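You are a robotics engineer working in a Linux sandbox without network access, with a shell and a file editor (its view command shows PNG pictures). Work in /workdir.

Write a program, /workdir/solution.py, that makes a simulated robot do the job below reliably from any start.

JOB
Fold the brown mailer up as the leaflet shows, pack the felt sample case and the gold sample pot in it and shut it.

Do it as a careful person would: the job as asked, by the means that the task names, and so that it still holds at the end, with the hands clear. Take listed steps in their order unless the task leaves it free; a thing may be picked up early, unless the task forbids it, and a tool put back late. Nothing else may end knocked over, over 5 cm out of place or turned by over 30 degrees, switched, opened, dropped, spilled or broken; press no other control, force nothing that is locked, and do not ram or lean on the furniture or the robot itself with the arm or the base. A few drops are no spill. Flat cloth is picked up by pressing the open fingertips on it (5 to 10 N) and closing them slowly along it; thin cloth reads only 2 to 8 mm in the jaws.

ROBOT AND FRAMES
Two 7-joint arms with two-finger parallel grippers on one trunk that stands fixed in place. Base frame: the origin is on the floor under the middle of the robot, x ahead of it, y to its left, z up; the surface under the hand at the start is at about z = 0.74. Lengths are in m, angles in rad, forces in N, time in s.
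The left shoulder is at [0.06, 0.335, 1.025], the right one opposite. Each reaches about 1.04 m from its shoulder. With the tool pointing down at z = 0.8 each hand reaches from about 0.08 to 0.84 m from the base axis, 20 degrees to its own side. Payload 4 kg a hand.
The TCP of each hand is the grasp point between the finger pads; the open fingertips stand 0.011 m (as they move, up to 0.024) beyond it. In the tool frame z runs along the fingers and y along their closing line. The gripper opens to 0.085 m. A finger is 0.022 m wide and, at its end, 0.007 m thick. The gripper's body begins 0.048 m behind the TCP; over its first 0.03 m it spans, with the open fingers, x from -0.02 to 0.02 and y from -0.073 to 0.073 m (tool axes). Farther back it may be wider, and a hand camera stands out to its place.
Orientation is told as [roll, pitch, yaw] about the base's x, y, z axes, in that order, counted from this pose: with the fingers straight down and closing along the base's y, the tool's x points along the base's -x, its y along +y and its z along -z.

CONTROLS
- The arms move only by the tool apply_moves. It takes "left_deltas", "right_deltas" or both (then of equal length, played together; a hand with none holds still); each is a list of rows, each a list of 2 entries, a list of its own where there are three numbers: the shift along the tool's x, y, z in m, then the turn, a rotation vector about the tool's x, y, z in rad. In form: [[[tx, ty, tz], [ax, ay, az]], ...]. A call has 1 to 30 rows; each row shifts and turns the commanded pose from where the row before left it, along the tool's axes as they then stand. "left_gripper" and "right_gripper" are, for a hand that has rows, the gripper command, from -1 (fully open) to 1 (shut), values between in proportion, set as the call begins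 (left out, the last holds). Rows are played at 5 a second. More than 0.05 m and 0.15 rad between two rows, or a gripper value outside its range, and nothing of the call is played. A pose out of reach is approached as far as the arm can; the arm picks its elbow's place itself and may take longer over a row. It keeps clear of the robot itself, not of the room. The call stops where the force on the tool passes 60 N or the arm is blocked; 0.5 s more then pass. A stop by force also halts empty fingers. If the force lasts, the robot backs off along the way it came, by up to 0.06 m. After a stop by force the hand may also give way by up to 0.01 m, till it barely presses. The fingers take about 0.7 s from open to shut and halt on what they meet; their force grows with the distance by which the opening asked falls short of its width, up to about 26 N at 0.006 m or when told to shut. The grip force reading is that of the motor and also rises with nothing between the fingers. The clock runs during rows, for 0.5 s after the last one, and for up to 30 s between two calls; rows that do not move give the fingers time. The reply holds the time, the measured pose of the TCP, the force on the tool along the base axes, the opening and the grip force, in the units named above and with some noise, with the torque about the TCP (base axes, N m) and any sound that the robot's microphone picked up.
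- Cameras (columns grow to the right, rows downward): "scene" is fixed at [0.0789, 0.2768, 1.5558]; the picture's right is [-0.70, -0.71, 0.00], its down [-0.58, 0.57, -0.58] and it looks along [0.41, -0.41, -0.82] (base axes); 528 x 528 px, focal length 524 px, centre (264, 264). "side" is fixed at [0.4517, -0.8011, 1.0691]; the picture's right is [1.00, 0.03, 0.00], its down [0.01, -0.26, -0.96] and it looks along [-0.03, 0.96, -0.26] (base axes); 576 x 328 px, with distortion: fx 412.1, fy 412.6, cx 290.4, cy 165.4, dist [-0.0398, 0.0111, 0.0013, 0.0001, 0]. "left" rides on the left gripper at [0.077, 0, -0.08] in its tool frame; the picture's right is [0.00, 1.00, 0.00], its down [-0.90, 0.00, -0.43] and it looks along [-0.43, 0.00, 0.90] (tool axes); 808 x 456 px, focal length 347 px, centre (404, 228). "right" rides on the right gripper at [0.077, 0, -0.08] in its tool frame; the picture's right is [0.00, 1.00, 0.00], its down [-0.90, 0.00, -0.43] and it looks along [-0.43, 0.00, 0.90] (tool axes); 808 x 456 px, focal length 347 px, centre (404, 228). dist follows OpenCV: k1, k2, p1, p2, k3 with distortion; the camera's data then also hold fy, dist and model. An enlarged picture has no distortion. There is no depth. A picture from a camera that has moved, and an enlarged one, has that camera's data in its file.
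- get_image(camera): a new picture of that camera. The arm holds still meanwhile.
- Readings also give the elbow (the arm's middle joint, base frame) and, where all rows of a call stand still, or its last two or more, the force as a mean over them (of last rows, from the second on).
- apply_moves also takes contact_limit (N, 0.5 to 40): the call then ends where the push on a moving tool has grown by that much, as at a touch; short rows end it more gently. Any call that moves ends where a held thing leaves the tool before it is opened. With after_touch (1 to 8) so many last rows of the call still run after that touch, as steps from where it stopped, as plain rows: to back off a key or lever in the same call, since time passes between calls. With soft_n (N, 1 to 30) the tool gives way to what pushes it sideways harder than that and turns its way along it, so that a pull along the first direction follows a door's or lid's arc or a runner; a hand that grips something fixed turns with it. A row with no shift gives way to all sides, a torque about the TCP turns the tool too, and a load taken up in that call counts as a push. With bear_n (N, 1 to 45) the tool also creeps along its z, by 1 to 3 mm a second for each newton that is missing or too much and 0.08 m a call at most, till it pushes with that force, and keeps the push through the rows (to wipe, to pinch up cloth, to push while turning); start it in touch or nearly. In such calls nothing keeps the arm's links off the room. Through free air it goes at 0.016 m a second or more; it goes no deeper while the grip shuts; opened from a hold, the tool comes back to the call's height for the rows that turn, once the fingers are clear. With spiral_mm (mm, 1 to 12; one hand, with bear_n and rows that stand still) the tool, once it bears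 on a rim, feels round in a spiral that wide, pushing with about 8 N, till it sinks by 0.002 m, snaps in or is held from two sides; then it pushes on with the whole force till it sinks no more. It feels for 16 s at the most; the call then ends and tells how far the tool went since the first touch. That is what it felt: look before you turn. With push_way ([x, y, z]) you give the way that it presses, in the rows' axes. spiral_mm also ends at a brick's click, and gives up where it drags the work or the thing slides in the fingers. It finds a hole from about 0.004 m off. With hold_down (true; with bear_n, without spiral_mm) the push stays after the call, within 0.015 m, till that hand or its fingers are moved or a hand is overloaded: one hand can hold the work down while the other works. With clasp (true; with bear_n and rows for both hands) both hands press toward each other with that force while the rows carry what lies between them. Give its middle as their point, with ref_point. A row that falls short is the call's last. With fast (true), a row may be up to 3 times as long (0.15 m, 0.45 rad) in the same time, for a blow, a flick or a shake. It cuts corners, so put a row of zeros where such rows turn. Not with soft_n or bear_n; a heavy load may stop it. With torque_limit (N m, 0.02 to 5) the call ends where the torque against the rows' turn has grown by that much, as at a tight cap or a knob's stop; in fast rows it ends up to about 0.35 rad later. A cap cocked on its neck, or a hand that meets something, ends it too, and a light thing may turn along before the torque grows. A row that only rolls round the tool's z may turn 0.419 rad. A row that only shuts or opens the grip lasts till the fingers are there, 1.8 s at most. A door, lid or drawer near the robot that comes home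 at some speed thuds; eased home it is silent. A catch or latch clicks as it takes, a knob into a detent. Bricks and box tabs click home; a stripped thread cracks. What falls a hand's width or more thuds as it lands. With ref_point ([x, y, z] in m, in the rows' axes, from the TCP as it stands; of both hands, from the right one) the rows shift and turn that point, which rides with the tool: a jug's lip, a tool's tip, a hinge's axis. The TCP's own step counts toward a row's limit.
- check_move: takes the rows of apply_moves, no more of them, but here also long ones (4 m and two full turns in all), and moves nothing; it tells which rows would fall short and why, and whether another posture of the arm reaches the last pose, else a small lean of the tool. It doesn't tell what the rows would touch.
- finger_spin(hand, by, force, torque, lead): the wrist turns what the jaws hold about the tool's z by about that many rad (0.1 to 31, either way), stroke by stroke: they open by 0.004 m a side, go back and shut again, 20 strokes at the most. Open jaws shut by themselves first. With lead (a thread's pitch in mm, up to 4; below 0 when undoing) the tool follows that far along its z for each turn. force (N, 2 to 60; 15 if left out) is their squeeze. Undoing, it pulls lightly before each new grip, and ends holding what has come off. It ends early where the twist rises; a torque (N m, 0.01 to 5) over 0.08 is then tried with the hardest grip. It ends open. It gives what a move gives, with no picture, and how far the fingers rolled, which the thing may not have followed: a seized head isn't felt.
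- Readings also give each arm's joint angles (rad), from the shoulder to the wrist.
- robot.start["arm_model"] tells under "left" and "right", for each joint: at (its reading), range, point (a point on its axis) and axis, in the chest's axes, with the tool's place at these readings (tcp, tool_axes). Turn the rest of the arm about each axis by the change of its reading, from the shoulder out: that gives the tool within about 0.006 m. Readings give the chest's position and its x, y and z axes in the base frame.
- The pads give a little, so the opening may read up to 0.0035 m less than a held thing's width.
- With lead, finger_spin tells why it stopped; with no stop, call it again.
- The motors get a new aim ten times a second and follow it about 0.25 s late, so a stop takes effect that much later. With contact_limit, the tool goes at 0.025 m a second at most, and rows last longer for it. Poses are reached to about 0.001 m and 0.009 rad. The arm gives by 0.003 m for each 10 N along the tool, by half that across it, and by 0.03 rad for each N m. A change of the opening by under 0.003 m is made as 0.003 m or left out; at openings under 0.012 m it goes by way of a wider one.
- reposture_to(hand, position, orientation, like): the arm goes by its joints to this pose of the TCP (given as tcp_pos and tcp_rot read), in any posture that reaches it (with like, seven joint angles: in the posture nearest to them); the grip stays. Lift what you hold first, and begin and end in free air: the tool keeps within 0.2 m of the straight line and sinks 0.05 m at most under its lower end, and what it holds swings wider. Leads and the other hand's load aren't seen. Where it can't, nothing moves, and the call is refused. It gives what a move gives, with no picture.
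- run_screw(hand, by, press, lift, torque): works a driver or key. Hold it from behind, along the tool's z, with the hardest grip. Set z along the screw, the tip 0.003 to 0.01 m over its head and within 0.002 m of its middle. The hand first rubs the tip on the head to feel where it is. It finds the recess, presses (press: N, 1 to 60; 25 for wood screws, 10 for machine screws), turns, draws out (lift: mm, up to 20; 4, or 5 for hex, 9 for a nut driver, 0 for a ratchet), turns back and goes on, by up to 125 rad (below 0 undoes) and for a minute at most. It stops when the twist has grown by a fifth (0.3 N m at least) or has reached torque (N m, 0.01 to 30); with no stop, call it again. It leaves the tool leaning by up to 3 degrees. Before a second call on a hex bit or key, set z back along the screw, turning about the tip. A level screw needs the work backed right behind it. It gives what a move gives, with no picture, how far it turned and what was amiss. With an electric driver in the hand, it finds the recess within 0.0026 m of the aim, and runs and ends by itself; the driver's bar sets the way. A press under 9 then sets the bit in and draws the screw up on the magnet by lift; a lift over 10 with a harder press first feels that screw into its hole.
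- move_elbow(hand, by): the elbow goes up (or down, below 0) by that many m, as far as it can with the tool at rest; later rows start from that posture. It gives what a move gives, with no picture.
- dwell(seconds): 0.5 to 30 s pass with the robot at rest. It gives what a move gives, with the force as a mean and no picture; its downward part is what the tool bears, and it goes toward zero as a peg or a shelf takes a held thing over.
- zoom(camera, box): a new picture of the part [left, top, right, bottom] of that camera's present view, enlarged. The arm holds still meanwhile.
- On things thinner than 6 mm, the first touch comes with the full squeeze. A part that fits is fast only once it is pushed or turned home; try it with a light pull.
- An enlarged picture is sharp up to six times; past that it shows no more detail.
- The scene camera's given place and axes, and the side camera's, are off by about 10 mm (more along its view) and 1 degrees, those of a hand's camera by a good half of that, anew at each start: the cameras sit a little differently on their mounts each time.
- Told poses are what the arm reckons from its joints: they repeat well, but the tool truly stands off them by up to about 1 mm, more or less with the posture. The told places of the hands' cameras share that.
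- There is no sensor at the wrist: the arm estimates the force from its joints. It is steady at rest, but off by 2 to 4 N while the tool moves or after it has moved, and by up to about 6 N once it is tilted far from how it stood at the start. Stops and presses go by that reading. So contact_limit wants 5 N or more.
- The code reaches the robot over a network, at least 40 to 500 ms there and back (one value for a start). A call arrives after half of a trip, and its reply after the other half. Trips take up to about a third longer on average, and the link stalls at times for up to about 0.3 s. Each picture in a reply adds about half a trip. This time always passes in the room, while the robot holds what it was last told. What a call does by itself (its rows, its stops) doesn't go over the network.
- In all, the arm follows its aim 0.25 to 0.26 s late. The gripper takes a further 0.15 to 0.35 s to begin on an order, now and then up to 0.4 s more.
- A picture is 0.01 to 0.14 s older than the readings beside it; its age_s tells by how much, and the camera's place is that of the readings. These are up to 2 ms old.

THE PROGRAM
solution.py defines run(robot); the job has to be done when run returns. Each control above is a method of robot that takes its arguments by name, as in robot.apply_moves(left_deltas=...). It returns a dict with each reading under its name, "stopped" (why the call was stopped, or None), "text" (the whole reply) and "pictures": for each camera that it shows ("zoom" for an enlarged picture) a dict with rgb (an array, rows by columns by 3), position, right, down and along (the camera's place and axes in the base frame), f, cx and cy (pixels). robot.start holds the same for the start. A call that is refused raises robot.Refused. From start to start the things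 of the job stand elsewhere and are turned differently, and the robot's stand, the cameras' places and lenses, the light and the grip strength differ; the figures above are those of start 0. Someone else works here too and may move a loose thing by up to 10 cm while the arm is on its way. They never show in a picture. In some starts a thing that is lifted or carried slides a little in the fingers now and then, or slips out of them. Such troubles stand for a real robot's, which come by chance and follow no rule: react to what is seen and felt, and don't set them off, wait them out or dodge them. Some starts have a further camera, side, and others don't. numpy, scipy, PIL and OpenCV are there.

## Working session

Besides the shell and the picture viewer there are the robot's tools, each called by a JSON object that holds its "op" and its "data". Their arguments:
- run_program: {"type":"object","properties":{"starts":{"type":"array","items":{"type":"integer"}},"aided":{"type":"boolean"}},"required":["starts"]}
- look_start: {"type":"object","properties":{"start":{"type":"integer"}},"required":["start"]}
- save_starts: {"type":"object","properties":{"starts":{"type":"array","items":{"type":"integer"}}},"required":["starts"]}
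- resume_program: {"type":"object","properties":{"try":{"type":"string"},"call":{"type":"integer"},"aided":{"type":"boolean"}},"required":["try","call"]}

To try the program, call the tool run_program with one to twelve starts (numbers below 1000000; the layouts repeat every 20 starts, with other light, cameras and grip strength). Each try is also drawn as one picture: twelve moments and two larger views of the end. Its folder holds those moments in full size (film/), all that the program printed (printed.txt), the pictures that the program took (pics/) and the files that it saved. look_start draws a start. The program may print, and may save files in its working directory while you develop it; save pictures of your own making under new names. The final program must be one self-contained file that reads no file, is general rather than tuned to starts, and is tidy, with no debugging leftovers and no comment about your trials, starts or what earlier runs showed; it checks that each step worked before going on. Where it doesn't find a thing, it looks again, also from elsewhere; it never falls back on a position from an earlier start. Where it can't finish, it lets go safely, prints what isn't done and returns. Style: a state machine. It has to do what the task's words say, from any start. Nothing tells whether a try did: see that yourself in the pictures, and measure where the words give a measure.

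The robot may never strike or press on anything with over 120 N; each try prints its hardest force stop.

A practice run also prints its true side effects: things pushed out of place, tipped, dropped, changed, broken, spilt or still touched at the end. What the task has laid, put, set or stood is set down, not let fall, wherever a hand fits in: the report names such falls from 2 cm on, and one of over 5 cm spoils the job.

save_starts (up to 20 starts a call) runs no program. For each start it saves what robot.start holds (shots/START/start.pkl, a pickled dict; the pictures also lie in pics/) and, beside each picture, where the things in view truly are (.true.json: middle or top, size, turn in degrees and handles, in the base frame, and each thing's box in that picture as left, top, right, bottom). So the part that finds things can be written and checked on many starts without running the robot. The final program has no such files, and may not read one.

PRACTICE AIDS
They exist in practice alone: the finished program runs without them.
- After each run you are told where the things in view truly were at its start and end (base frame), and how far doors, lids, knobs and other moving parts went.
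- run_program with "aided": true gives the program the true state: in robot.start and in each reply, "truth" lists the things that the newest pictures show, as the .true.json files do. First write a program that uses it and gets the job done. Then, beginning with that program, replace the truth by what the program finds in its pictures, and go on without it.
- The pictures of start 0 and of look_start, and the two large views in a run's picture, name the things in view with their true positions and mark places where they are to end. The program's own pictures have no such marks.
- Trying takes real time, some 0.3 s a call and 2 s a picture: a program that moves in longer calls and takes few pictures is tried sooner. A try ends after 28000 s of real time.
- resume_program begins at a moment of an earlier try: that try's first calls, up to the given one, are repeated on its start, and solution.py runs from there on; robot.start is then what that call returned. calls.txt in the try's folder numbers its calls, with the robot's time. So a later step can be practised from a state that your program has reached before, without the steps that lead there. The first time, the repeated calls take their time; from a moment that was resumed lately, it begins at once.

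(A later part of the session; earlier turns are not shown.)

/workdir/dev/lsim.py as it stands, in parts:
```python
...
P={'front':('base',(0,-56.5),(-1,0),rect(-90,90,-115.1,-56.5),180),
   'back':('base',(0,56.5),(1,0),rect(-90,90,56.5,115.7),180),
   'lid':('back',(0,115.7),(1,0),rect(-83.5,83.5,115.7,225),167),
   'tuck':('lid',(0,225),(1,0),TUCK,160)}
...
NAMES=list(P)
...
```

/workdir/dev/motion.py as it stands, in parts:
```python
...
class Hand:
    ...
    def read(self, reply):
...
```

```bash
cd /workdir; cat dev/lsim.py; cat dev/lrun.py; cat dev/l1.py dev/l2.py dev/l3.py dev/l4.py
```

```text
"""Local stand-in: hinged blank + two floating hands, same calls as the real robot."""
import numpy as np, mujoco, cv2, pickle
from scipy.spatial import ConvexHull
from scipy.spatial.transform import Rotation as Rot
from PIL import Image
from ik import Arm
R0=np.diag([-1.,1,-1]); T=2.8; ZT=0.74
def mx(p): return [(-x,y) for x,y in p]
def my(p): return [(x,-y) for x,y in p]
def rect(x0,x1,y0,y1): return [(x0,y0),(x1,y0),(x1,y1),(x0,y1)]
EAR=[(90,59.5),(138,59.5),(141.5,62.5),(141.5,96.3),(117.5,110.6),(90,112.8)]
WING=[(82.1,118),(88,118),(100,123),(117,139),(133,163),(133,200),(82.1,218.5)]
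TUCK=[(-80,225),(80,225),(80,258),(74,272),(60,277.5),(-60,277.5),(-74,272),(-80,258)]
# name: parent, pivot, axis, outline, crease length
P={'front':('base',(0,-56.5),(-1,0),rect(-90,90,-115.1,-56.5),180),
   'back':('base',(0,56.5),(1,0),rect(-90,90,56.5,115.7),180),
   'lid':('back',(0,115.7),(1,0),rect(-83.5,83.5,115.7,225),167),
   'tuck':('lid',(0,225),(1,0),TUCK,160)}
for s,f,k in(('r',lambda p:p,1),('l',mx,-1)):
    P[s+'fe']=('front',(90*k,0),(0,-k),f(my(EAR)),54); P[s+'be']=('back',(90*k,0),(0,-k),f(EAR),54)
    P[s+'wing']=('lid',(82.1*k,0),(0,-k),f(WING),100)
    P[s+'out']=('base',(93.2*k,0),(0,-k),f(rect(93.2,152.3,-57.3,57.3)),113)
    P[s+'top']=(s+'out',(152.3*k,0),(0,-k),f(rect(152.3,159.1,-53,53)),106)
    P[s+'in']=(s+'top',(159.1*k,0),(0,-k),f([(159.1,-53),(216.3,-52),(216.3,52),(159.1,53)]),106)
NAMES=list(P)
def v(a): return ' '.join(f'{x/1000:.6f}' for x in np.ravel(a))
def build(mu):
    meshes=[]; 
    def mesh(pts):
        meshes.append(f'<mesh name="m{len(meshes)}" vertex="{v(pts)}"/>'); return f'm{len(meshes)-1}'
    def slab(o): return mesh([(x,y,z) for x,y in o for z in(-T/2,T/2)])
    def body(n):
        par,pv,ax,o,L=P[n]; k=mu['k']*L/1000*{'top':mu.get('ktop',2.0),'in':mu.get('kin',0.5)}.get(n[1:],1)
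        return (f'<body name="{n}"><joint name="{n}" pos="{v([*pv,0])}" axis="{ax[0]} {ax[1]} 0" stiffness="{k}" damping="{k*0.03}" frictionloss="{k*0.03}" armature="2e-5" range="-178 178" solreffriction="0.004 1" solimpfriction="0.99 0.999 0.001"/>'
                f'<geom class="card" type="mesh" mesh="{slab(o)}"/>'+''.join(body(c) for c in P if P[c][0]==n)+'</body>')
    box=f'<body name="base" pos="0.45 0 0.7414"><joint type="free" name="base" armature="0"/><geom class="card" type="mesh" mesh="{slab(rect(-93.2,93.2,-56.5,56.5))}"/>'+''.join(body(c) for c in P if P[c][0]=='base')+'</body>'
    def prism(yz,hx,k=1): return mesh([(x,k*y,z) for y,z in yz for x in(-hx,hx)])
    def cyl(r,z0,z1): return mesh([(r*np.cos(a),r*np.sin(a),z) for a in np.arange(12)*np.pi/6 for z in(z0,z1)])
    def cub(x0,x1,y,z0,z1): return mesh([(x,yy,z) for x in(x0,x1) for yy in(-y,y) for z in(z0,z1)])
    hands='';eq='';act=''
    for i,h in enumerate(('left','right')):
        ct=2<<i; g=lambda m,nm,cl='hand': f'<geom name="{h}_{nm}" class="{cl}" type="mesh" mesh="{m}" contype="{ct}" conaffinity="{7-ct}"/>'
        cam=mesh([(82+a*.9*12+c*-.43*12,b*12,-101+a*.43*12+c*.9*12) for a in(-1,1) for b in(-1,1) for c in(-1,1)])
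        s=f'<body name="{h}" pos="0.4 {0.3-0.6*i} 1.1" gravcomp="1"><freejoint name="{h}"/><inertial pos="0 0 0" mass="3" diaginertia=".03 .03 .03"/><site name="{h}"/>'
        s+=g(prism([(-20,-50),(20,-50),(42,-82),(37,-101),(-37,-101),(-42,-82)],15),'palm')+g(cyl(38.5,-101,-310),'body')+g(cub(-55,-32,14,-123,-84),'block')+g(cam,'cam')+g(cub(37,79,45,-171,-135),'bump')
        s+=g(mesh([(x,y,z+d) for x,z in((37,-122),(74,-107)) for y in(-6,6) for d in(-5,5)]),'strut')
        for j,k in enumerate((1,-1)):
            J=lambda nm,y,z: f'<joint name="{h}{nm}{j}" pos="{v([0,k*y,z])}" axis="{k} 0 0" armature="0.002" damping="0.02"/><inertial pos="0 0 0" mass=".02" diaginertia="1e-5 1e-5 1e-5"/>'
            s+=f'<body gravcomp="1">{J("k",13.2,-77.5)}'+g(prism([(8,-73),(17,-83),(55,-37),(46,-29)],17,k),f'knuckle{j}')
            s+=f'<body gravcomp="1">{J("f",50.2,-33.5)}'+g(cub(0,0,0,0,0) if 0 else mesh([(x,k*y,z) for x in(-11,11) for y in(42.7,49.4) for z in(-26.5,11)]),f'pad{j}','pad')
            s+=g(prism([(48,-30),(55.7,-30),(55.7,0),(54,4.5),(48,4.5)],7.5,k),f'back{j}')+g(prism([(44,-36),(55.7,-26),(70,-34),(72,-44),(62,-46),(46,-40)],11,k),f'foll{j}')+'</body></body>'
            s+=f'<body gravcomp="1">{J("d",30.6,-83.5)}'+g(prism([(56,-93),(68,-94),(75,-38),(63,-36)],13.5,k),f'coup{j}')+'</body>'
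            sr='solref="0.004 1" solimp="0.99 0.999 0.001"'
            eq+=f'<joint joint1="{h}f{j}" joint2="{h}k{j}" polycoef="0 -1 0 0 0" {sr}/><joint joint1="{h}d{j}" joint2="{h}k{j}" {sr}/>'
        eq+=f'<joint joint1="{h}k0" joint2="{h}k1" {sr}/>'
        hands+=s+f'</body><body name="{h}m" mocap="true"><site name="{h}m"/></body>'
        act+=f'<position name="{h}g" joint="{h}k0" kp="55" kv="0.6" forcerange="-2.9 2.9"/>'
    items=f'<body name="case" pos="0.5 0.4 0.7485"><freejoint name="case"/><geom name="case" type="box" size=".029 .021 .0085" mass="0.03" conaffinity="7"/></body><body name="pot" pos="0.5 -0.4 0.7485"><freejoint name="pot"/><geom name="pot" type="cylinder" size=".022 .0085" mass="0.03" conaffinity="7"/></body>'
    return f'''<mujoco><option timestep="0.001" integrator="implicitfast" cone="elliptic" impratio="10"/>
<default><geom solref="0.003 1" solimp="0.97 0.995 0.0005" friction="{mu['table']} 0.002 0.0001"/>
<default class="card"><geom density="190" friction="{mu['card']} 0.002 0.0001" conaffinity="7"/></default>
<default class="hand"><geom priority="1" friction="{mu['hand']} 0.002 0.0001"/></default><default class="pad"><geom priority="2" friction="{mu['pad']} 0.002 0.0001"/></default></default>
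<asset>{''.join(meshes)}</asset><worldbody><geom name="table" type="plane" pos="0 0 0.74" size="2 2 1" conaffinity="7"/>{box}{hands}{items}</worldbody><equality>{eq}</equality><actuator>{act}</actuator></mujoco>'''
def qof(w): return np.arctan2(37,44)-np.arcsin((37-(85.4-w)/2)/57.49)
def wof(q): return 85.4-2*(37-57.49*np.sin(np.arctan2(37,44)-q))
class Refused(Exception): pass
class Local:
    Refused=Refused
    def __init__(s,pose=(0.45,0,-90),**mu):
        s.mu=dict(dict(k=0.86,card=0.4,table=0.5,hand=0.4,pad=1.0),**mu)
        s.m=m=mujoco.MjModel.from_xml_string(build(s.mu)); s.d=d=mujoco.MjData(m)
        s.qa=np.array([m.joint(n).qposadr[0] for n in NAMES]); s.acc=np.zeros(len(NAMES))
        a=np.radians(pose[2]); d.qpos[:7]=[pose[0],pose[1],0.7414,np.cos(a/2),0,0,np.sin(a/2)]
        s.cmd={'left':(np.array([0.45,0.13,1.05]),R0),'right':(np.array([0.45,-0.3,1.05]),R0)}
        s.aim=dict(s.cmd); s.grip={'left':85.4,'right':85.4}; s.gw=dict(s.grip); s.gd={'left':0,'right':0}
        for h,(p,R) in s.cmd.items():
            a=m.joint(h).qposadr[0]; d.qpos[a:a+7]=[*p,*Rot.from_matrix(R).as_quat(scalar_first=True)]
        s.arm={h:Arm(h) for h in s.cmd}; s.kin={}; s.F={h:np.zeros(3) for h in s.cmd}; s.log={}; s.frames=[]; s.latched={'l':False,'r':False}; s.trace=[]
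        s.bid={h:m.body(h).id for h in s.cmd}; s.dof={h:m.joint(h).dofadr[0] for h in s.cmd}
        for h in s.cmd: m.dof_damping[s.dof[h]:s.dof[h]+6]=[220,220,220,2.5,2.5,2.5]
        for h in s.cmd:
            A=s.arm[h]; c,C,_,_=A.fk(A.q)
            for t in np.linspace(0,1,10): A.follow(c+t*(s.cmd[h][0]-c),R0)
        mujoco.mj_forward(m,d); s.start=s.reply(None); s.every=0; s.next=0
        s.gname=[m.geom(i).name or m.body(m.geom_bodyid[i]).name for i in range(m.ngeom)]
    def state(s): return pickle.dumps((s.d,s.m.qpos_spring.copy(),s.acc,s.cmd,s.aim,s.grip,s.gw,s.latched,s.arm))
    def restore(s,b):
        d,q,s.acc,s.cmd,s.aim,s.grip,s.gw,s.latched,s.arm=pickle.loads(b); mujoco.mj_copyData(s.d,s.m,d); s.m.qpos_spring[:]=q; s.start=s.reply(None)
    def pose(s,h): return s.d.xpos[s.bid[h]].copy(),s.d.xmat[s.bid[h]].reshape(3,3).copy()
    def tick(s):
        m,d=s.m,s.d
        for i,h in enumerate(s.cmd):
            p,R=s.pose(h); q,Q=s.aim[h]
            s.F[h]=F=R@((R.T@(q-p))*[1700,1700,2300]); E=Q@R.T
            d.xfrc_applied[s.bid[h]]=[*F,*(33*0.5*np.array([E[2,1]-E[1,2],E[0,2]-E[2,0],E[1,0]-E[0,1]]))]
            if s.gd[h]>0: s.gd[h]-=0.005
            else: s.gw[h]+=np.clip(s.grip[h]-s.gw[h],-0.6,0.6)
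            d.ctrl[i]=qof(s.gw[h])
        mujoco.mj_step(m,d,5)
        q=d.qpos[s.qa]; s.acc=np.maximum(s.acc,abs(q)); y=np.maximum(0.227,0.13+0.425*s.acc)
        m.qpos_spring[s.qa]=np.clip(m.qpos_spring[s.qa],q-y,q+y)
        a=s.angles()
        for k in 'lr':
            if not s.latched[k] and a[k+'out']>84 and a[k+'top']>80 and abs(a[k+'out']+a[k+'top']+a[k+'in']-270)<2.5:
                s.latched[k]=True; s.heard='heard: click, click'
                for n in('out','top','in'): m.jnt_stiffness[m.joint(k+n).id]=3; m.dof_damping[m.joint(k+n).dofadr[0]]=0.03
            if s.latched[k]:
                for n in('out','top','in'): m.qpos_spring[m.joint(k+n).qposadr[0]]=np.pi/2
        if int(d.time*200)%10==0:
            f=np.zeros(6)
            for i in range(d.ncon):
                a,b=sorted((s.gname[d.contact.geom[i][0]],s.gname[d.contact.geom[i][1]]),key=lambda n:not n.startswith(('left','right')))
                if a.startswith(('left_','right_')):
                    mujoco.mj_contactForce(m,d,i,f); s.log[a+':'+b]=max(s.log.get(a+':'+b,0),f[0])
        if s.every and d.time>=s.next: s.snap(); s.next=d.time+s.every
    def put(s,**ang):
        for n,a in ang.items():
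            i=NAMES.index(n); s.d.qpos[s.qa[i]]=s.m.qpos_spring[s.qa[i]]=np.radians(a); s.acc[i]=np.radians(abs(a)/0.575+13) if a else 0
    def angles(s): return dict(zip(NAMES,np.degrees(s.d.qpos[s.qa])))
    def boxpose(s):
        R=s.d.xmat[1].reshape(3,3); return s.d.xpos[1].copy(),np.degrees(np.arctan2(R[1,0],R[0,0])),np.degrees(np.arccos(min(1,R[2,2])))
    def reply(s,stop):
        r={'stopped':stop,'text':getattr(s,'heard',''),'time':round(s.d.time,2)}; s.heard=''
        for h in s.cmd:
            p,R=s.pose(h); r[h+'_tcp_pos']=p.round(4).tolist(); r[h+'_tcp_rot']=Rot.from_matrix(R@R0).as_euler('xyz').round(3).tolist()
            r[h+'_elbow']=s.arm[h].fk(s.arm[h].q)[2][3].tolist(); r[h+'_joint angles']=s.arm[h].q.tolist(); r[h+'_ft_force']=(-s.F[h]).round(1).tolist(); r[h+'_gripper_width']=round(wof(s.d.joint(h+'k0').qpos[0])/1000,4)
        return r
    def move_elbow(s,hand,by):
        A=s.arm[hand]; A.follow(*s.cmd[hand]); z=A.P[3][2]
        while (A.P[3][2]-z)/by<1 and A.swivel(np.array([0,0,np.sign(by)])): pass
        return s.dwell(1)
    def dwell(s,seconds):
        for _ in range(int(seconds*200)): s.tick()
        return s.reply(None)
    def apply_moves(s,left_deltas=None,right_deltas=None,left_gripper=None,right_gripper=None,contact_limit=None,bear_n=None,hold_down=None,push_way=None):
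        rows={h:r for h,r in(('left',left_deltas),('right',right_deltas)) if r}
        for h,g in(('left',left_gripper),('right',right_gripper)):
            if g is not None and h in rows: s.grip[h]=85.4*(1-g)/2-(4 if g>0.99 else 0); s.gd[h]=0.15
        F0={h:s.F[h].copy() for h in rows}; stop=None
        for i in range(len(next(iter(rows.values())))):
            a={}
            for h,r in rows.items():
                t,w=np.array(r[i][0]),np.array(r[i][1])
                if np.linalg.norm(t)>0.05 or np.linalg.norm(w)>(0.419 if np.linalg.norm([*t*10,*w[:2]])<1e-6 else 0.15): raise Refused('row too long')
                p,R=s.cmd[h]; a[h]=(p,R@t,R,Rot.from_rotvec(w/40).as_matrix()); s.cmd[h]=(p+R@t,R@Rot.from_rotvec(w).as_matrix())
            for h in rows:
                A=s.arm[h]; e=A.follow(*s.cmd[h]); H=h[0].upper()
                for k,val,bad in(('miss',e*1000,2),('reach',np.linalg.norm(A.P[5]-A.P[1])*1000,715),('q6',abs(np.degrees(A.q[5])),110),('q7',abs(np.degrees(A.q[6])),168),('near',300-A.P[5][0]*1000,100),('min',300-np.linalg.norm(A.P[5]-A.P[1])*1000,45),('elb',max(A.P[3][1],A.P[5][1])*1000,350)):
                    if val>bad:
                        if k=='miss' and val>s.kin.get(H+k,0): s.missq=np.degrees(A.q).round()
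                        s.kin[H+k]=max(s.kin.get(H+k,0),val)
            n=40 if not contact_limit else int(max(40,max(np.linalg.norm(x[1]) for x in a.values())/0.025*200))
            for k in range(1,n+1):
                for h,(p,t,R,dR) in a.items():
                    s.aim[h]=(p+t*k/n,s.aim[h][1]@dR if k<=40 else s.aim[h][1])
                s.tick()
                for h in rows:
                    Fc=s.F[h]-220*s.d.qvel[s.dof[h]:s.dof[h]+3]
                    if (contact_limit and k>10 and np.linalg.norm(Fc-F0[h])>contact_limit) or (np.linalg.norm(Fc)>60 and np.linalg.norm(s.d.qvel[s.dof[h]:s.dof[h]+3])<0.03): stop='contact' if contact_limit else 'force passed its limit'
                if stop: break
            if stop:
                for h in rows: s.cmd[h]=s.pose(h)
            s.aim=dict(s.cmd)
            if stop: break
        if bear_n:
            for _ in range(300):
                for h in rows:
                    p,R=s.cmd[h]; u=R@np.array(push_way or [0,0,1.]); s.cmd[h]=s.aim[h]=(p+u*np.clip((bear_n-s.F[h]@u)*0.002,-.02,.02)*0.005,R)
                s.tick()
        s.dwell(0.5); return s.reply(stop)
    def draw(s,az,el,size=(420,340),scale=1100,at=(0,20,70)):
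        m,d=s.m,s.d; W,H=size; c,yaw,_=s.boxpose(); B=Rot.from_euler('z',getattr(s,'vyaw',yaw),degrees=True).as_matrix()
        az,el=np.radians([az,el]); fw=B@np.array([-np.sin(az)*np.cos(el),np.cos(az)*np.cos(el),-np.sin(el)]); rt=B@np.array([np.cos(az),np.sin(az),0]); dn=np.cross(fw,rt)
        V=np.stack([rt,dn,fw]); o=np.array([c[0],c[1],ZT])+B@np.array(at)/1000
        img=np.full((H,W,3),235,np.uint8); zb=np.full((H,W),9.,'f')
        if not hasattr(s,'hull'):
            s.hull={}
            for g in range(1,m.ngeom):
                if m.geom_type[g]==7: k=m.geom_dataid[g]; p=m.mesh_vert[m.mesh_vertadr[k]:m.mesh_vertadr[k]+m.mesh_vertnum[k]].astype(float)
                elif m.geom_type[g]==6: p=np.array([(x,y,z) for x in(-1,1) for y in(-1,1) for z in(-1,1)])*m.geom_size[g]
                else: p=np.array([(.022*np.cos(a),.022*np.sin(a),z) for a in np.arange(12)*np.pi/6 for z in(-.0085,.0085)])
                h=ConvexHull(p); F={}
                for f,e in zip(h.simplices,h.equations): F.setdefault(tuple(e[:3].round(2)+0),set()).update(f)
                s.hull[g]=(p,[(np.array(n),list(i)) for n,i in F.items()])
        X,Y=np.meshgrid(np.arange(W,dtype='f'),np.arange(H,dtype='f'))
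        for g,(p,faces) in s.hull.items():
            R=V@d.geom_xmat[g].reshape(3,3); q=p@R.T+V@(d.geom_xpos[g]-o); nm=s.gname[g]
            col=np.array((120,150,230) if nm.startswith('left') else (120,210,130) if nm.startswith('right') else (230,60,60) if nm in('pot','case') else (225,170,110))*(1.15 if 'pad' in nm else 1)
            uv=q[:,:2]*scale+[W/2,H/2]
            for n,i in faces:
                n=R@n
                if n[2]>-0.02: continue
                poly=cv2.convexHull((uv[i]*16).astype('i')); x,y,w,h=cv2.boundingRect(poly//16); x0,y0,x1,y1=max(x,0),max(y,0),min(x+w+1,W),min(y+h+1,H)
                if x1<=x0 or y1<=y0: continue
                k=np.zeros((y1-y0,x1-x0),np.uint8); pp=poly-np.array([x0*16,y0*16],'i'); cv2.fillConvexPoly(k,pp,2,8,4); cv2.polylines(k,[pp],True,1,1,8,4)
                z=np.clip(q[i[0],2]-(n[0]*(X[y0:y1,x0:x1]-uv[i[0],0])+n[1]*(Y[y0:y1,x0:x1]-uv[i[0],1]))/scale/n[2],q[i,2].min(),q[i,2].max())
                ok=(k>0)&(z<zb[y0:y1,x0:x1]+1e-4); zb[y0:y1,x0:x1][ok]=z[ok]
                img[y0:y1,x0:x1][ok]=np.clip(col*(0.55-0.45*n[2])*np.where(k[ok]==1,0.45,1)[:,None],0,255)
        return img
    views=[(35,30)]; kw={}
    def snap(s,tag=''):
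        for az,el in s.views:
            im=s.draw(az,el,**s.kw); cv2.putText(im,f'{s.d.time:.1f} {tag}',(4,14),0,0.45,(0,0,0)); s.frames.append(im)
    def sheet(s,name='t.png',cols=4):
        f=s.frames+[s.frames[0]*0]*(-len(s.frames)%cols)
        Image.fromarray(np.vstack([np.hstack(f[i:i+cols]) for i in range(0,len(f),cols)])).save(name); s.frames=[]
if __name__=='__main__':
    import time
    r=Local(); t=time.time(); r.apply_moves(right_deltas=[[[0,0.03,0.025],[0,0,0]]]*8,right_gripper=1,left_deltas=[[[0,-0.02,0.025],[0,0,0.1]]]*8); print(time.time()-t,r.d.time,r.reply(None),r.m.body_subtreemass[1])
    r.views=[(35,30),(0,0),(90,0),(0,89)]; r.snap(); r.sheet()
import sys,os,pickle,time; sys.path.insert(0,'dev')
from lsim import *
from motion import *
def setup(load=None,pose=(0.37,0,-90),**mu):
    r=Local(pose,**mu); 
    if load: b,aims=pickle.load(open(f'/tmp/{load}.pk','rb')); r.restore(b)
    A=Arms(r)
    if load:
        for h,(a,w) in zip(A.hands,aims): h.aim=a; h.width=w
    return r,A
def save(r,A,name): pickle.dump((r.state(),[(h.aim,h.width) for h in A.hands]),open(f'/tmp/{name}.pk','wb'))
def frame(r):
    c,yaw,_=r.boxpose(); return Frame(c[0]*1000,c[1]*1000,740,yaw)
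def rep(r,tag,snap=True):
    c,yaw,t=r.boxpose()
    print(f'{tag:10s} t{r.d.time:.0f} box',(c*1000).round().astype(int),round(yaw,1),round(t,1),' '.join(f'{k}{a:.0f}' for k,a in r.angles().items() if abs(a)>2),'|',' '.join(f"{k.replace('right_','R').replace('left_','L')}={f:.0f}" for k,f in r.log.items() if f>0.2),*[f'!{k}={v:.0f}' for k,v in r.kin.items()],r.missq if any('miss' in k for k in r.kin) else ''); r.log={}; r.kin={}
    if snap: r.snap(tag)
exec(open('dev/fold.py').read())
def folder(r,A):
    f=Folder(A); f.frame=frame(r); f.note=lambda t: rep(r,t); return f
exec(open('dev/seq.py').read())
from lrun import *
import sys
r,A=setup(pose=(0.42,0,-100)); L,R=A.hands; f=folder(r,A)
r.views=[(60,25)]; r.kw=dict(scale=800,at=(0,60,110)); loc=lambda:frame(r)
try:
    phase1(f,A,L,R,loc,float(sys.argv[1]),-55); save(r,A,'p1')
finally: r.sheet(cols=5)
from lrun import *
import sys
r,A=setup('p1'); L,R=A.hands; f=folder(r,A)
r.views=[(-60,25)]; r.kw=dict(scale=1000,at=(0,0,110)); loc=lambda:frame(r)
try:
    phase2(f,A,L,R,loc,float(sys.argv[1]),-55); save(r,A,'p2')
finally: r.sheet(cols=5)
from lrun import *
import sys
r,A=setup('p2'); L,R=A.hands; f=folder(r,A)
r.views=[(0,20)]; r.kw=dict(scale=1000,at=(0,0,110)); loc=lambda:frame(r)
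try:
    phase3(f,A,L,R,loc); save(r,A,'p3')
finally: r.sheet(cols=6)
from lrun import *
r,A=setup('p1'); L,R=A.hands; f=folder(r,A)
r.views=[(-60,25)]; r.kw=dict(scale=2200,at=(-90,-60,40)); loc=lambda:frame(r)
n=[0]
def note(t):
    if t=='behind': n[0]+=1
    if n[0]==3 and t=='behind': r.every=0.25; r.views=[(-70,30)]
    if t=='front ear': rep(r,t); raise Trouble()
f.note=note
try: phase2(f,A,L,R,loc,450,-55)
except Trouble: pass
r.sheet(cols=4)
```

```bash
cd /workdir; python3 - <<'E'
s=open('dev/lsim.py').read()
s=s.replace("""k=mu['k']*L/1000*{'top':mu.get('ktop',2.0),'in':mu.get('kin',0.5)}.get(n[1:],1)""","""k=0.86*L/1000""")
s=s.replace("""        m.qpos_spring[s.qa]=np.clip(m.qpos_spring[s.qa],q-y,q+y)
""","""        m.qpos_spring[s.qa]=np.clip(m.qpos_spring[s.qa],q-y,q+y)
        m.jnt_stiffness[s.ji]=s.len*s.mu['M']*np.interp(s.acc,[0.227,1.2,2.1],[1,s.mu['soft'],s.mu['soft']*0.85])/y
""")
s=s.replace("""                for n in('out','top','in'): m.jnt_stiffness[m.joint(k+n).id]=3; m.dof_damping[m.joint(k+n).dofadr[0]]=0.03
            if s.latched[k]:
                for n in('out','top','in'): m.qpos_spring[m.joint(k+n).qposadr[0]]=np.pi/2""","""            if s.latched[k]:
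                for n in('out','top','in'): j=m.joint(k+n); m.qpos_spring[j.qposadr[0]]=np.pi/2; m.jnt_stiffness[j.id]=3; m.dof_damping[j.dofadr[0]]=0.03""")
s=s.replace("dict(k=0.86,card=0.4,table=0.5,hand=0.4,pad=1.0)","dict(M=1.05,soft=0.8,card=0.4,table=0.45,hand=0.5,pad=0.7)")
s=s.replace("s.acc=np.zeros(len(NAMES))","s.acc=np.zeros(len(NAMES)); s.ji=np.array([m.joint(n).id for n in NAMES]); s.len=np.array([P[n][4] for n in NAMES])/1000")
s=s.replace('armature="2e-5"','armature="4e-5"')
open('dev/lsim.py','w').write(s)
E
cd /workdir; (time python3 dev/l1.py 345 | cut -c1-220; python3 dev/l2.py 455 | cut -c1-220;  python3 dev/l3.py | cut -c1-200 | head -24) 2>&1 | sed 's/ box / /'
```

```text
slid       t15 [348 -49 741] -92.2 0.0  | Lpad0:lout=13 Lpad1:lout=19 Rpad0:rout=15 Rpad1:rout=11 
lifted     t30 [348 -49 741] -92.2 0.0 tuck60 | Rpad0:rout=2 Rpad1:rout=2 Lpad0:lout=3 Lpad1:lout=4 Lpad1:base=8 Lpad0:lid=15 Rpad1:table=6 Rpad1:tuck=7 
pinched    t34 [348 -49 741] -92.2 0.0 tuck78 | Lpad1:base=9 Lpad0:lid=9 Rpad1:tuck=20 Rpad0:tuck=10 
swung      t49 [346 -50 742] -92.8 0.0 back128 lid2 tuck-26 | Lpad1:base=7 Lpad0:lid=7 Rpad0:tuck=60 Rpad1:tuck=60 Lpad0:lin=9 Lpad1:lin=9 !Rq7=172 
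let go     t53 [348 -50 741] -92.2 0.0 back62 tuck14 | Rpad0:tuck=50 Rpad1:tuck=53 Lpad0:lin=9 Lpad1:lin=10 
behind     t58 [348 -50 741] -92.2 0.0 back62 tuck14 | Lpad0:lin=8 Lpad1:lin=8 
creased    t63 [346 -50 741] -92.6 0.0 back161 tuck14 rbe-90 lbe-90 | Lpad0:lin=8 Lpad1:lin=8 Rblock:lid=6 Rpad0:back=16 Rpad1:back=16 
back       t68 [346 -50 741] -92.6 0.0 back85 tuck14 rbe-45 lbe-45 | Rpad0:back=5 Rpad1:back=5 Lpad0:lin=8 Lpad1:lin=8 

real	0m38.529s
user	0m38.285s
sys	0m0.188s
slid       t80 [463 -56 741] -90.1 0.0 back83 tuck15 rbe-45 lbe-44 | Lpad0:lin=9 Lpad1:lin=9 Rpad0:rin=9 Rpad1:rin=10 
lifted     t99 [466 -56 741] -90.7 0.0 front58 back83 tuck15 rbe-45 lbe-44 | Rpad0:rin=2 Rpad1:rin=2 Lpad0:lin=2 Lpad1:lin=2 Rpad1:base=32 Lpad1:table=6 Lpad1:front=12 
behind     t101 [466 -56 741] -90.7 0.0 front25 back83 tuck15 rbe-45 lbe-44 | Rpad1:base=31 Lpad1:front=6 
creased    t108 [466 -55 741] -90.8 0.0 front161 back83 tuck15 rfe-90 rbe-45 lfe-90 lbe-44 | Rpad1:base=33 Lback0:front=3 Lpad0:front=36 
front      t111 [466 -55 741] -90.9 0.0 front88 back83 tuck15 rfe-45 rbe-44 lfe-45 lbe-44 | Rpad1:base=33 Lpad0:front=15 Lback0:front=1 
ear        t118 [463 -57 741] -88.6 0.0 front87 back85 tuck15 rfe-45 rbe-44 lfe-45 lbe133 | Rpad1:base=36 Lcoup1:lwing=0 Lback1:lbe=11 Rblock:rwing=0 Lpad1:lbe=7 Lpad0:lbe=2 
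ear        t129 [463 -57 741] -88.6 0.0 front84 back83 tuck15 rfe-45 rbe-44 lfe130 lbe71 | Rpad1:base=32 Lpad0:lbe=1 Lpad1:lbe=1 Lfoll0:lfe=1 Lpad0:lfe=1 Lpad1:lfe=2 Lback1:lfe=2 
ears       t130 [463 -57 741] -88.6 0.0 front83 back83 tuck15 rfe-45 rbe-44 lfe68 lbe71 | Rpad1:base=31 Lpad1:lfe=1 Lback1:lfe=1 
ear        t149 [463 -57 741] -88.6 0.0 front84 back85 tuck15 rfe-45 rbe132 lfe68 lbe70 | Rpad1:base=24 Lpad0:base=33 Rback0:rbe=2 Rcoup0:rwing=0 Rpad0:rbe=2 Rpad1:rbe=2 
ear        t160 [463 -57 741] -88.5 0.0 front84 back85 tuck15 rfe136 rbe69 lfe68 lbe70 | Lpad0:base=33 Rpad1:rbe=1 Rfoll1:rfe=1 Rpad1:rfe=2 Rpad0:rfe=2 Rback0:rfe=2 
ears       t161 [463 -57 741] -88.5 0.0 front83 back86 tuck15 rfe72 rbe69 lfe68 lbe70 | Lpad0:base=33 Rpad0:rfe=1 Rback0:rfe=1 
lifted     t168 [463 -56 741] -88.5 0.0 front84 back85 tuck15 rfe73 rbe69 rtop2 rin63 lfe68 lbe70 | Lpad0:base=33 Rpad1:table=6 Rpad1:rin=7 Rpad0:rfe=0 
spread     t174 [463 -56 741] -88.2 0.0 front81 back78 tuck15 rfe77 rbe74 rout42 rtop10 rin71 lfe68 lbe70 | Lpad0:base=38 Rpad1:rin=5 Rback0:rin=3 Rpad0:rin=4 
over       t176 [464 -55 741] -87.8 0.0 front83 back83 tuck15 rfe72 rbe71 rout21 rtop8 rin121 lfe68 lbe70 | Lpad0:base=39 Rpad0:rin=2 Rpad1:rin=3 
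roll       t177 [464 -55 741] -87.6 0.0 front87 back86 tuck15 rfe80 rbe80 rout23 rtop8 rin128 lfe68 lbe70 | Lpad0:base=38 Rpad1:rin=4 
roll       t178 [464 -55 741] -87.5 0.0 front88 back88 tuck15 rfe84 rbe84 rout25 rtop8 rin131 lfe68 lbe70 | Lpad0:base=37 Rpad1:rin=4 
roll       t179 [464 -54 741] -87.3 0.0 front87 back87 tuck15 rfe83 rbe80 rout17 rtop8 rin140 lfe68 lbe70 | Lpad0:base=38 Rpad1:rin=2 Rpad1:rfe=1 
roll       t179 [464 -54 741] -87.3 0.0 front87 back86 tuck15 rfe83 rbe80 rout14 rtop8 rin149 lfe68 lbe70 | Lpad0:base=38 Rpad1:rin=2 Rpad1:rfe=0 
roll       t181 [464 -54 741] -87.3 0.0 front88 back86 tuck15 rfe83 rbe80 rout13 rtop11 rin157 lfe68 lbe70 | Lpad0:base=33 Rpad1:rfe=0 Rpad1:rin=2 
press      t186 [464 -54 741] -87.3 0.0 front87 back85 tuck15 rfe83 rbe80 rout13 rtop11 rin157 lfe68 lbe70 | Lpad0:base=27 Rpad1:rin=2 Rpad1:rfe=0 Lcoup1:Rblock=7 
shut       t188 [462 -55 741] -86.4 0.0 front87 back85 tuck15 rfe88 rbe81 rout14 rtop7 rin153 lfe68 lbe70 | Rpad1:rfe=9 Rpad1:rin=2 Rpad0:rfe=10 Rback1:rin=1 
open       t188 [463 -58 741] -86.8 0.0 front87 back85 tuck15 rfe86 rbe79 rout10 rtop7 rin153 lfe68 lbe70 | Rpad0:rfe=8 Rpad1:rfe=8 Rback1:rin=2 Rpad1:rin=1 
press      t189 [463 -58 741] -86.8 0.0 front87 back85 tuck15 rfe86 rbe79 rout10 rtop7 rin153 lfe68 lbe70 | Rpad1:rfe=0 Rpad1:rin=1 Rback1:rin=1 
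shut       t191 [461 -54 741] -85.8 0.0 front87 back85 tuck15 rfe87 rbe80 rout13 rtop7 rin153 lfe68 lbe70 | Rpad1:rfe=13 Rpad1:rin=2 Rback1:rin=3 Rpad0:rfe=14 
open       t191 [462 -58 741] -86.0 0.0 front87 back84 tuck15 rfe86 rbe79 rout10 rtop7 rin153 lfe68 lbe70 | Rpad0:rfe=12 Rpad1:rfe=9 Lpad1:rbe=1 Rpad1:rin=2 Rback1:rin=2 
press      t192 [462 -58 741] -86.0 0.0 front87 back84 tuck15 rfe86 rbe79 rout10 rtop7 rin153 lfe68 lbe70 | Rpad1:rfe=0 Rpad1:rin=0 Rback1:rin=1 
shut       t194 [463 -55 741] -86.8 0.0 front87 back84 tuck15 rfe88 rbe80 rout13 rtop7 rin153 lfe68 lbe70 | Rpad1:rfe=9 Rpad1:rin=1 Rback1:rin=2 Rpad0:rfe=11 
open       t194 [463 -58 741] -86.9 0.0 front87 back84 tuck15 rfe86 rbe79 rout10 rtop7 rin153 lfe68 lbe70 | Rpad0:rfe=7 Rpad1:rfe=8 Rback1:rin=1 Rpad1:rin=1 
free       t200 [463 -63 741] -87.1 0.0 front84 back84 tuck15 rfe72 rbe70 rout20 rin85 lfe67 lbe70 | Rpad1:rfe=1 Rpad1:rin=2 Rback1:rin=1 
lifted     t214 [463 -63 741] -87.1 0.0 front85 back84 tuck15 rfe72 rbe69 rout19 rin85 lfe69 lbe70 ltop2 lin63 | Rpad1:base=32 Lpad0:table=18 Lpad0:lin=7 Lpad1:lfe=0 
spread     t220 [463 -63 741] -87.1 0.0 front79 back78 tuck15 rfe72 rbe69 rout19 rin84 lfe82 lbe81 lout62 ltop6 lin44 | Rpad1:base=33 Lpad0:lin=6 Lback1:lin=2 Lpad1:lin=3 
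over       t222 [463 -63 741] -87.1 0.0 front80 back78 tuck15 rfe72 rbe69 rout20 rin84 lfe94 lbe93 lout91 ltop25 lin61 | Rpad1:base=36 Lpad1:lin=4 
roll       t223 [463 -63 741] -87.0 0.0 front80 back78 tuck15 rfe72 rbe69 rout20 rin84 lfe90 lbe90 lout90 ltop22 lin67 | Rpad1:base=32 Lpad1:lin=3 
roll       t223 [463 -63 741] -87.0 0.0 front80 back79 tuck15 rfe72 rbe69 rout20 rin84 lfe89 lbe89 lout89 ltop22 lin72 | Rpad1:base=35 Lpad1:lin=4 Lpad0:lout=1 
roll       t224 [463 -63 741] -87.0 0.0 front81 back79 tuck15 rfe72 rbe69 rout20 rin84 lfe89 lbe89 lout89 ltop22 lin104 | Rpad1:base=37 Lpad1:lin=4 Lpad0:lout=8 
```

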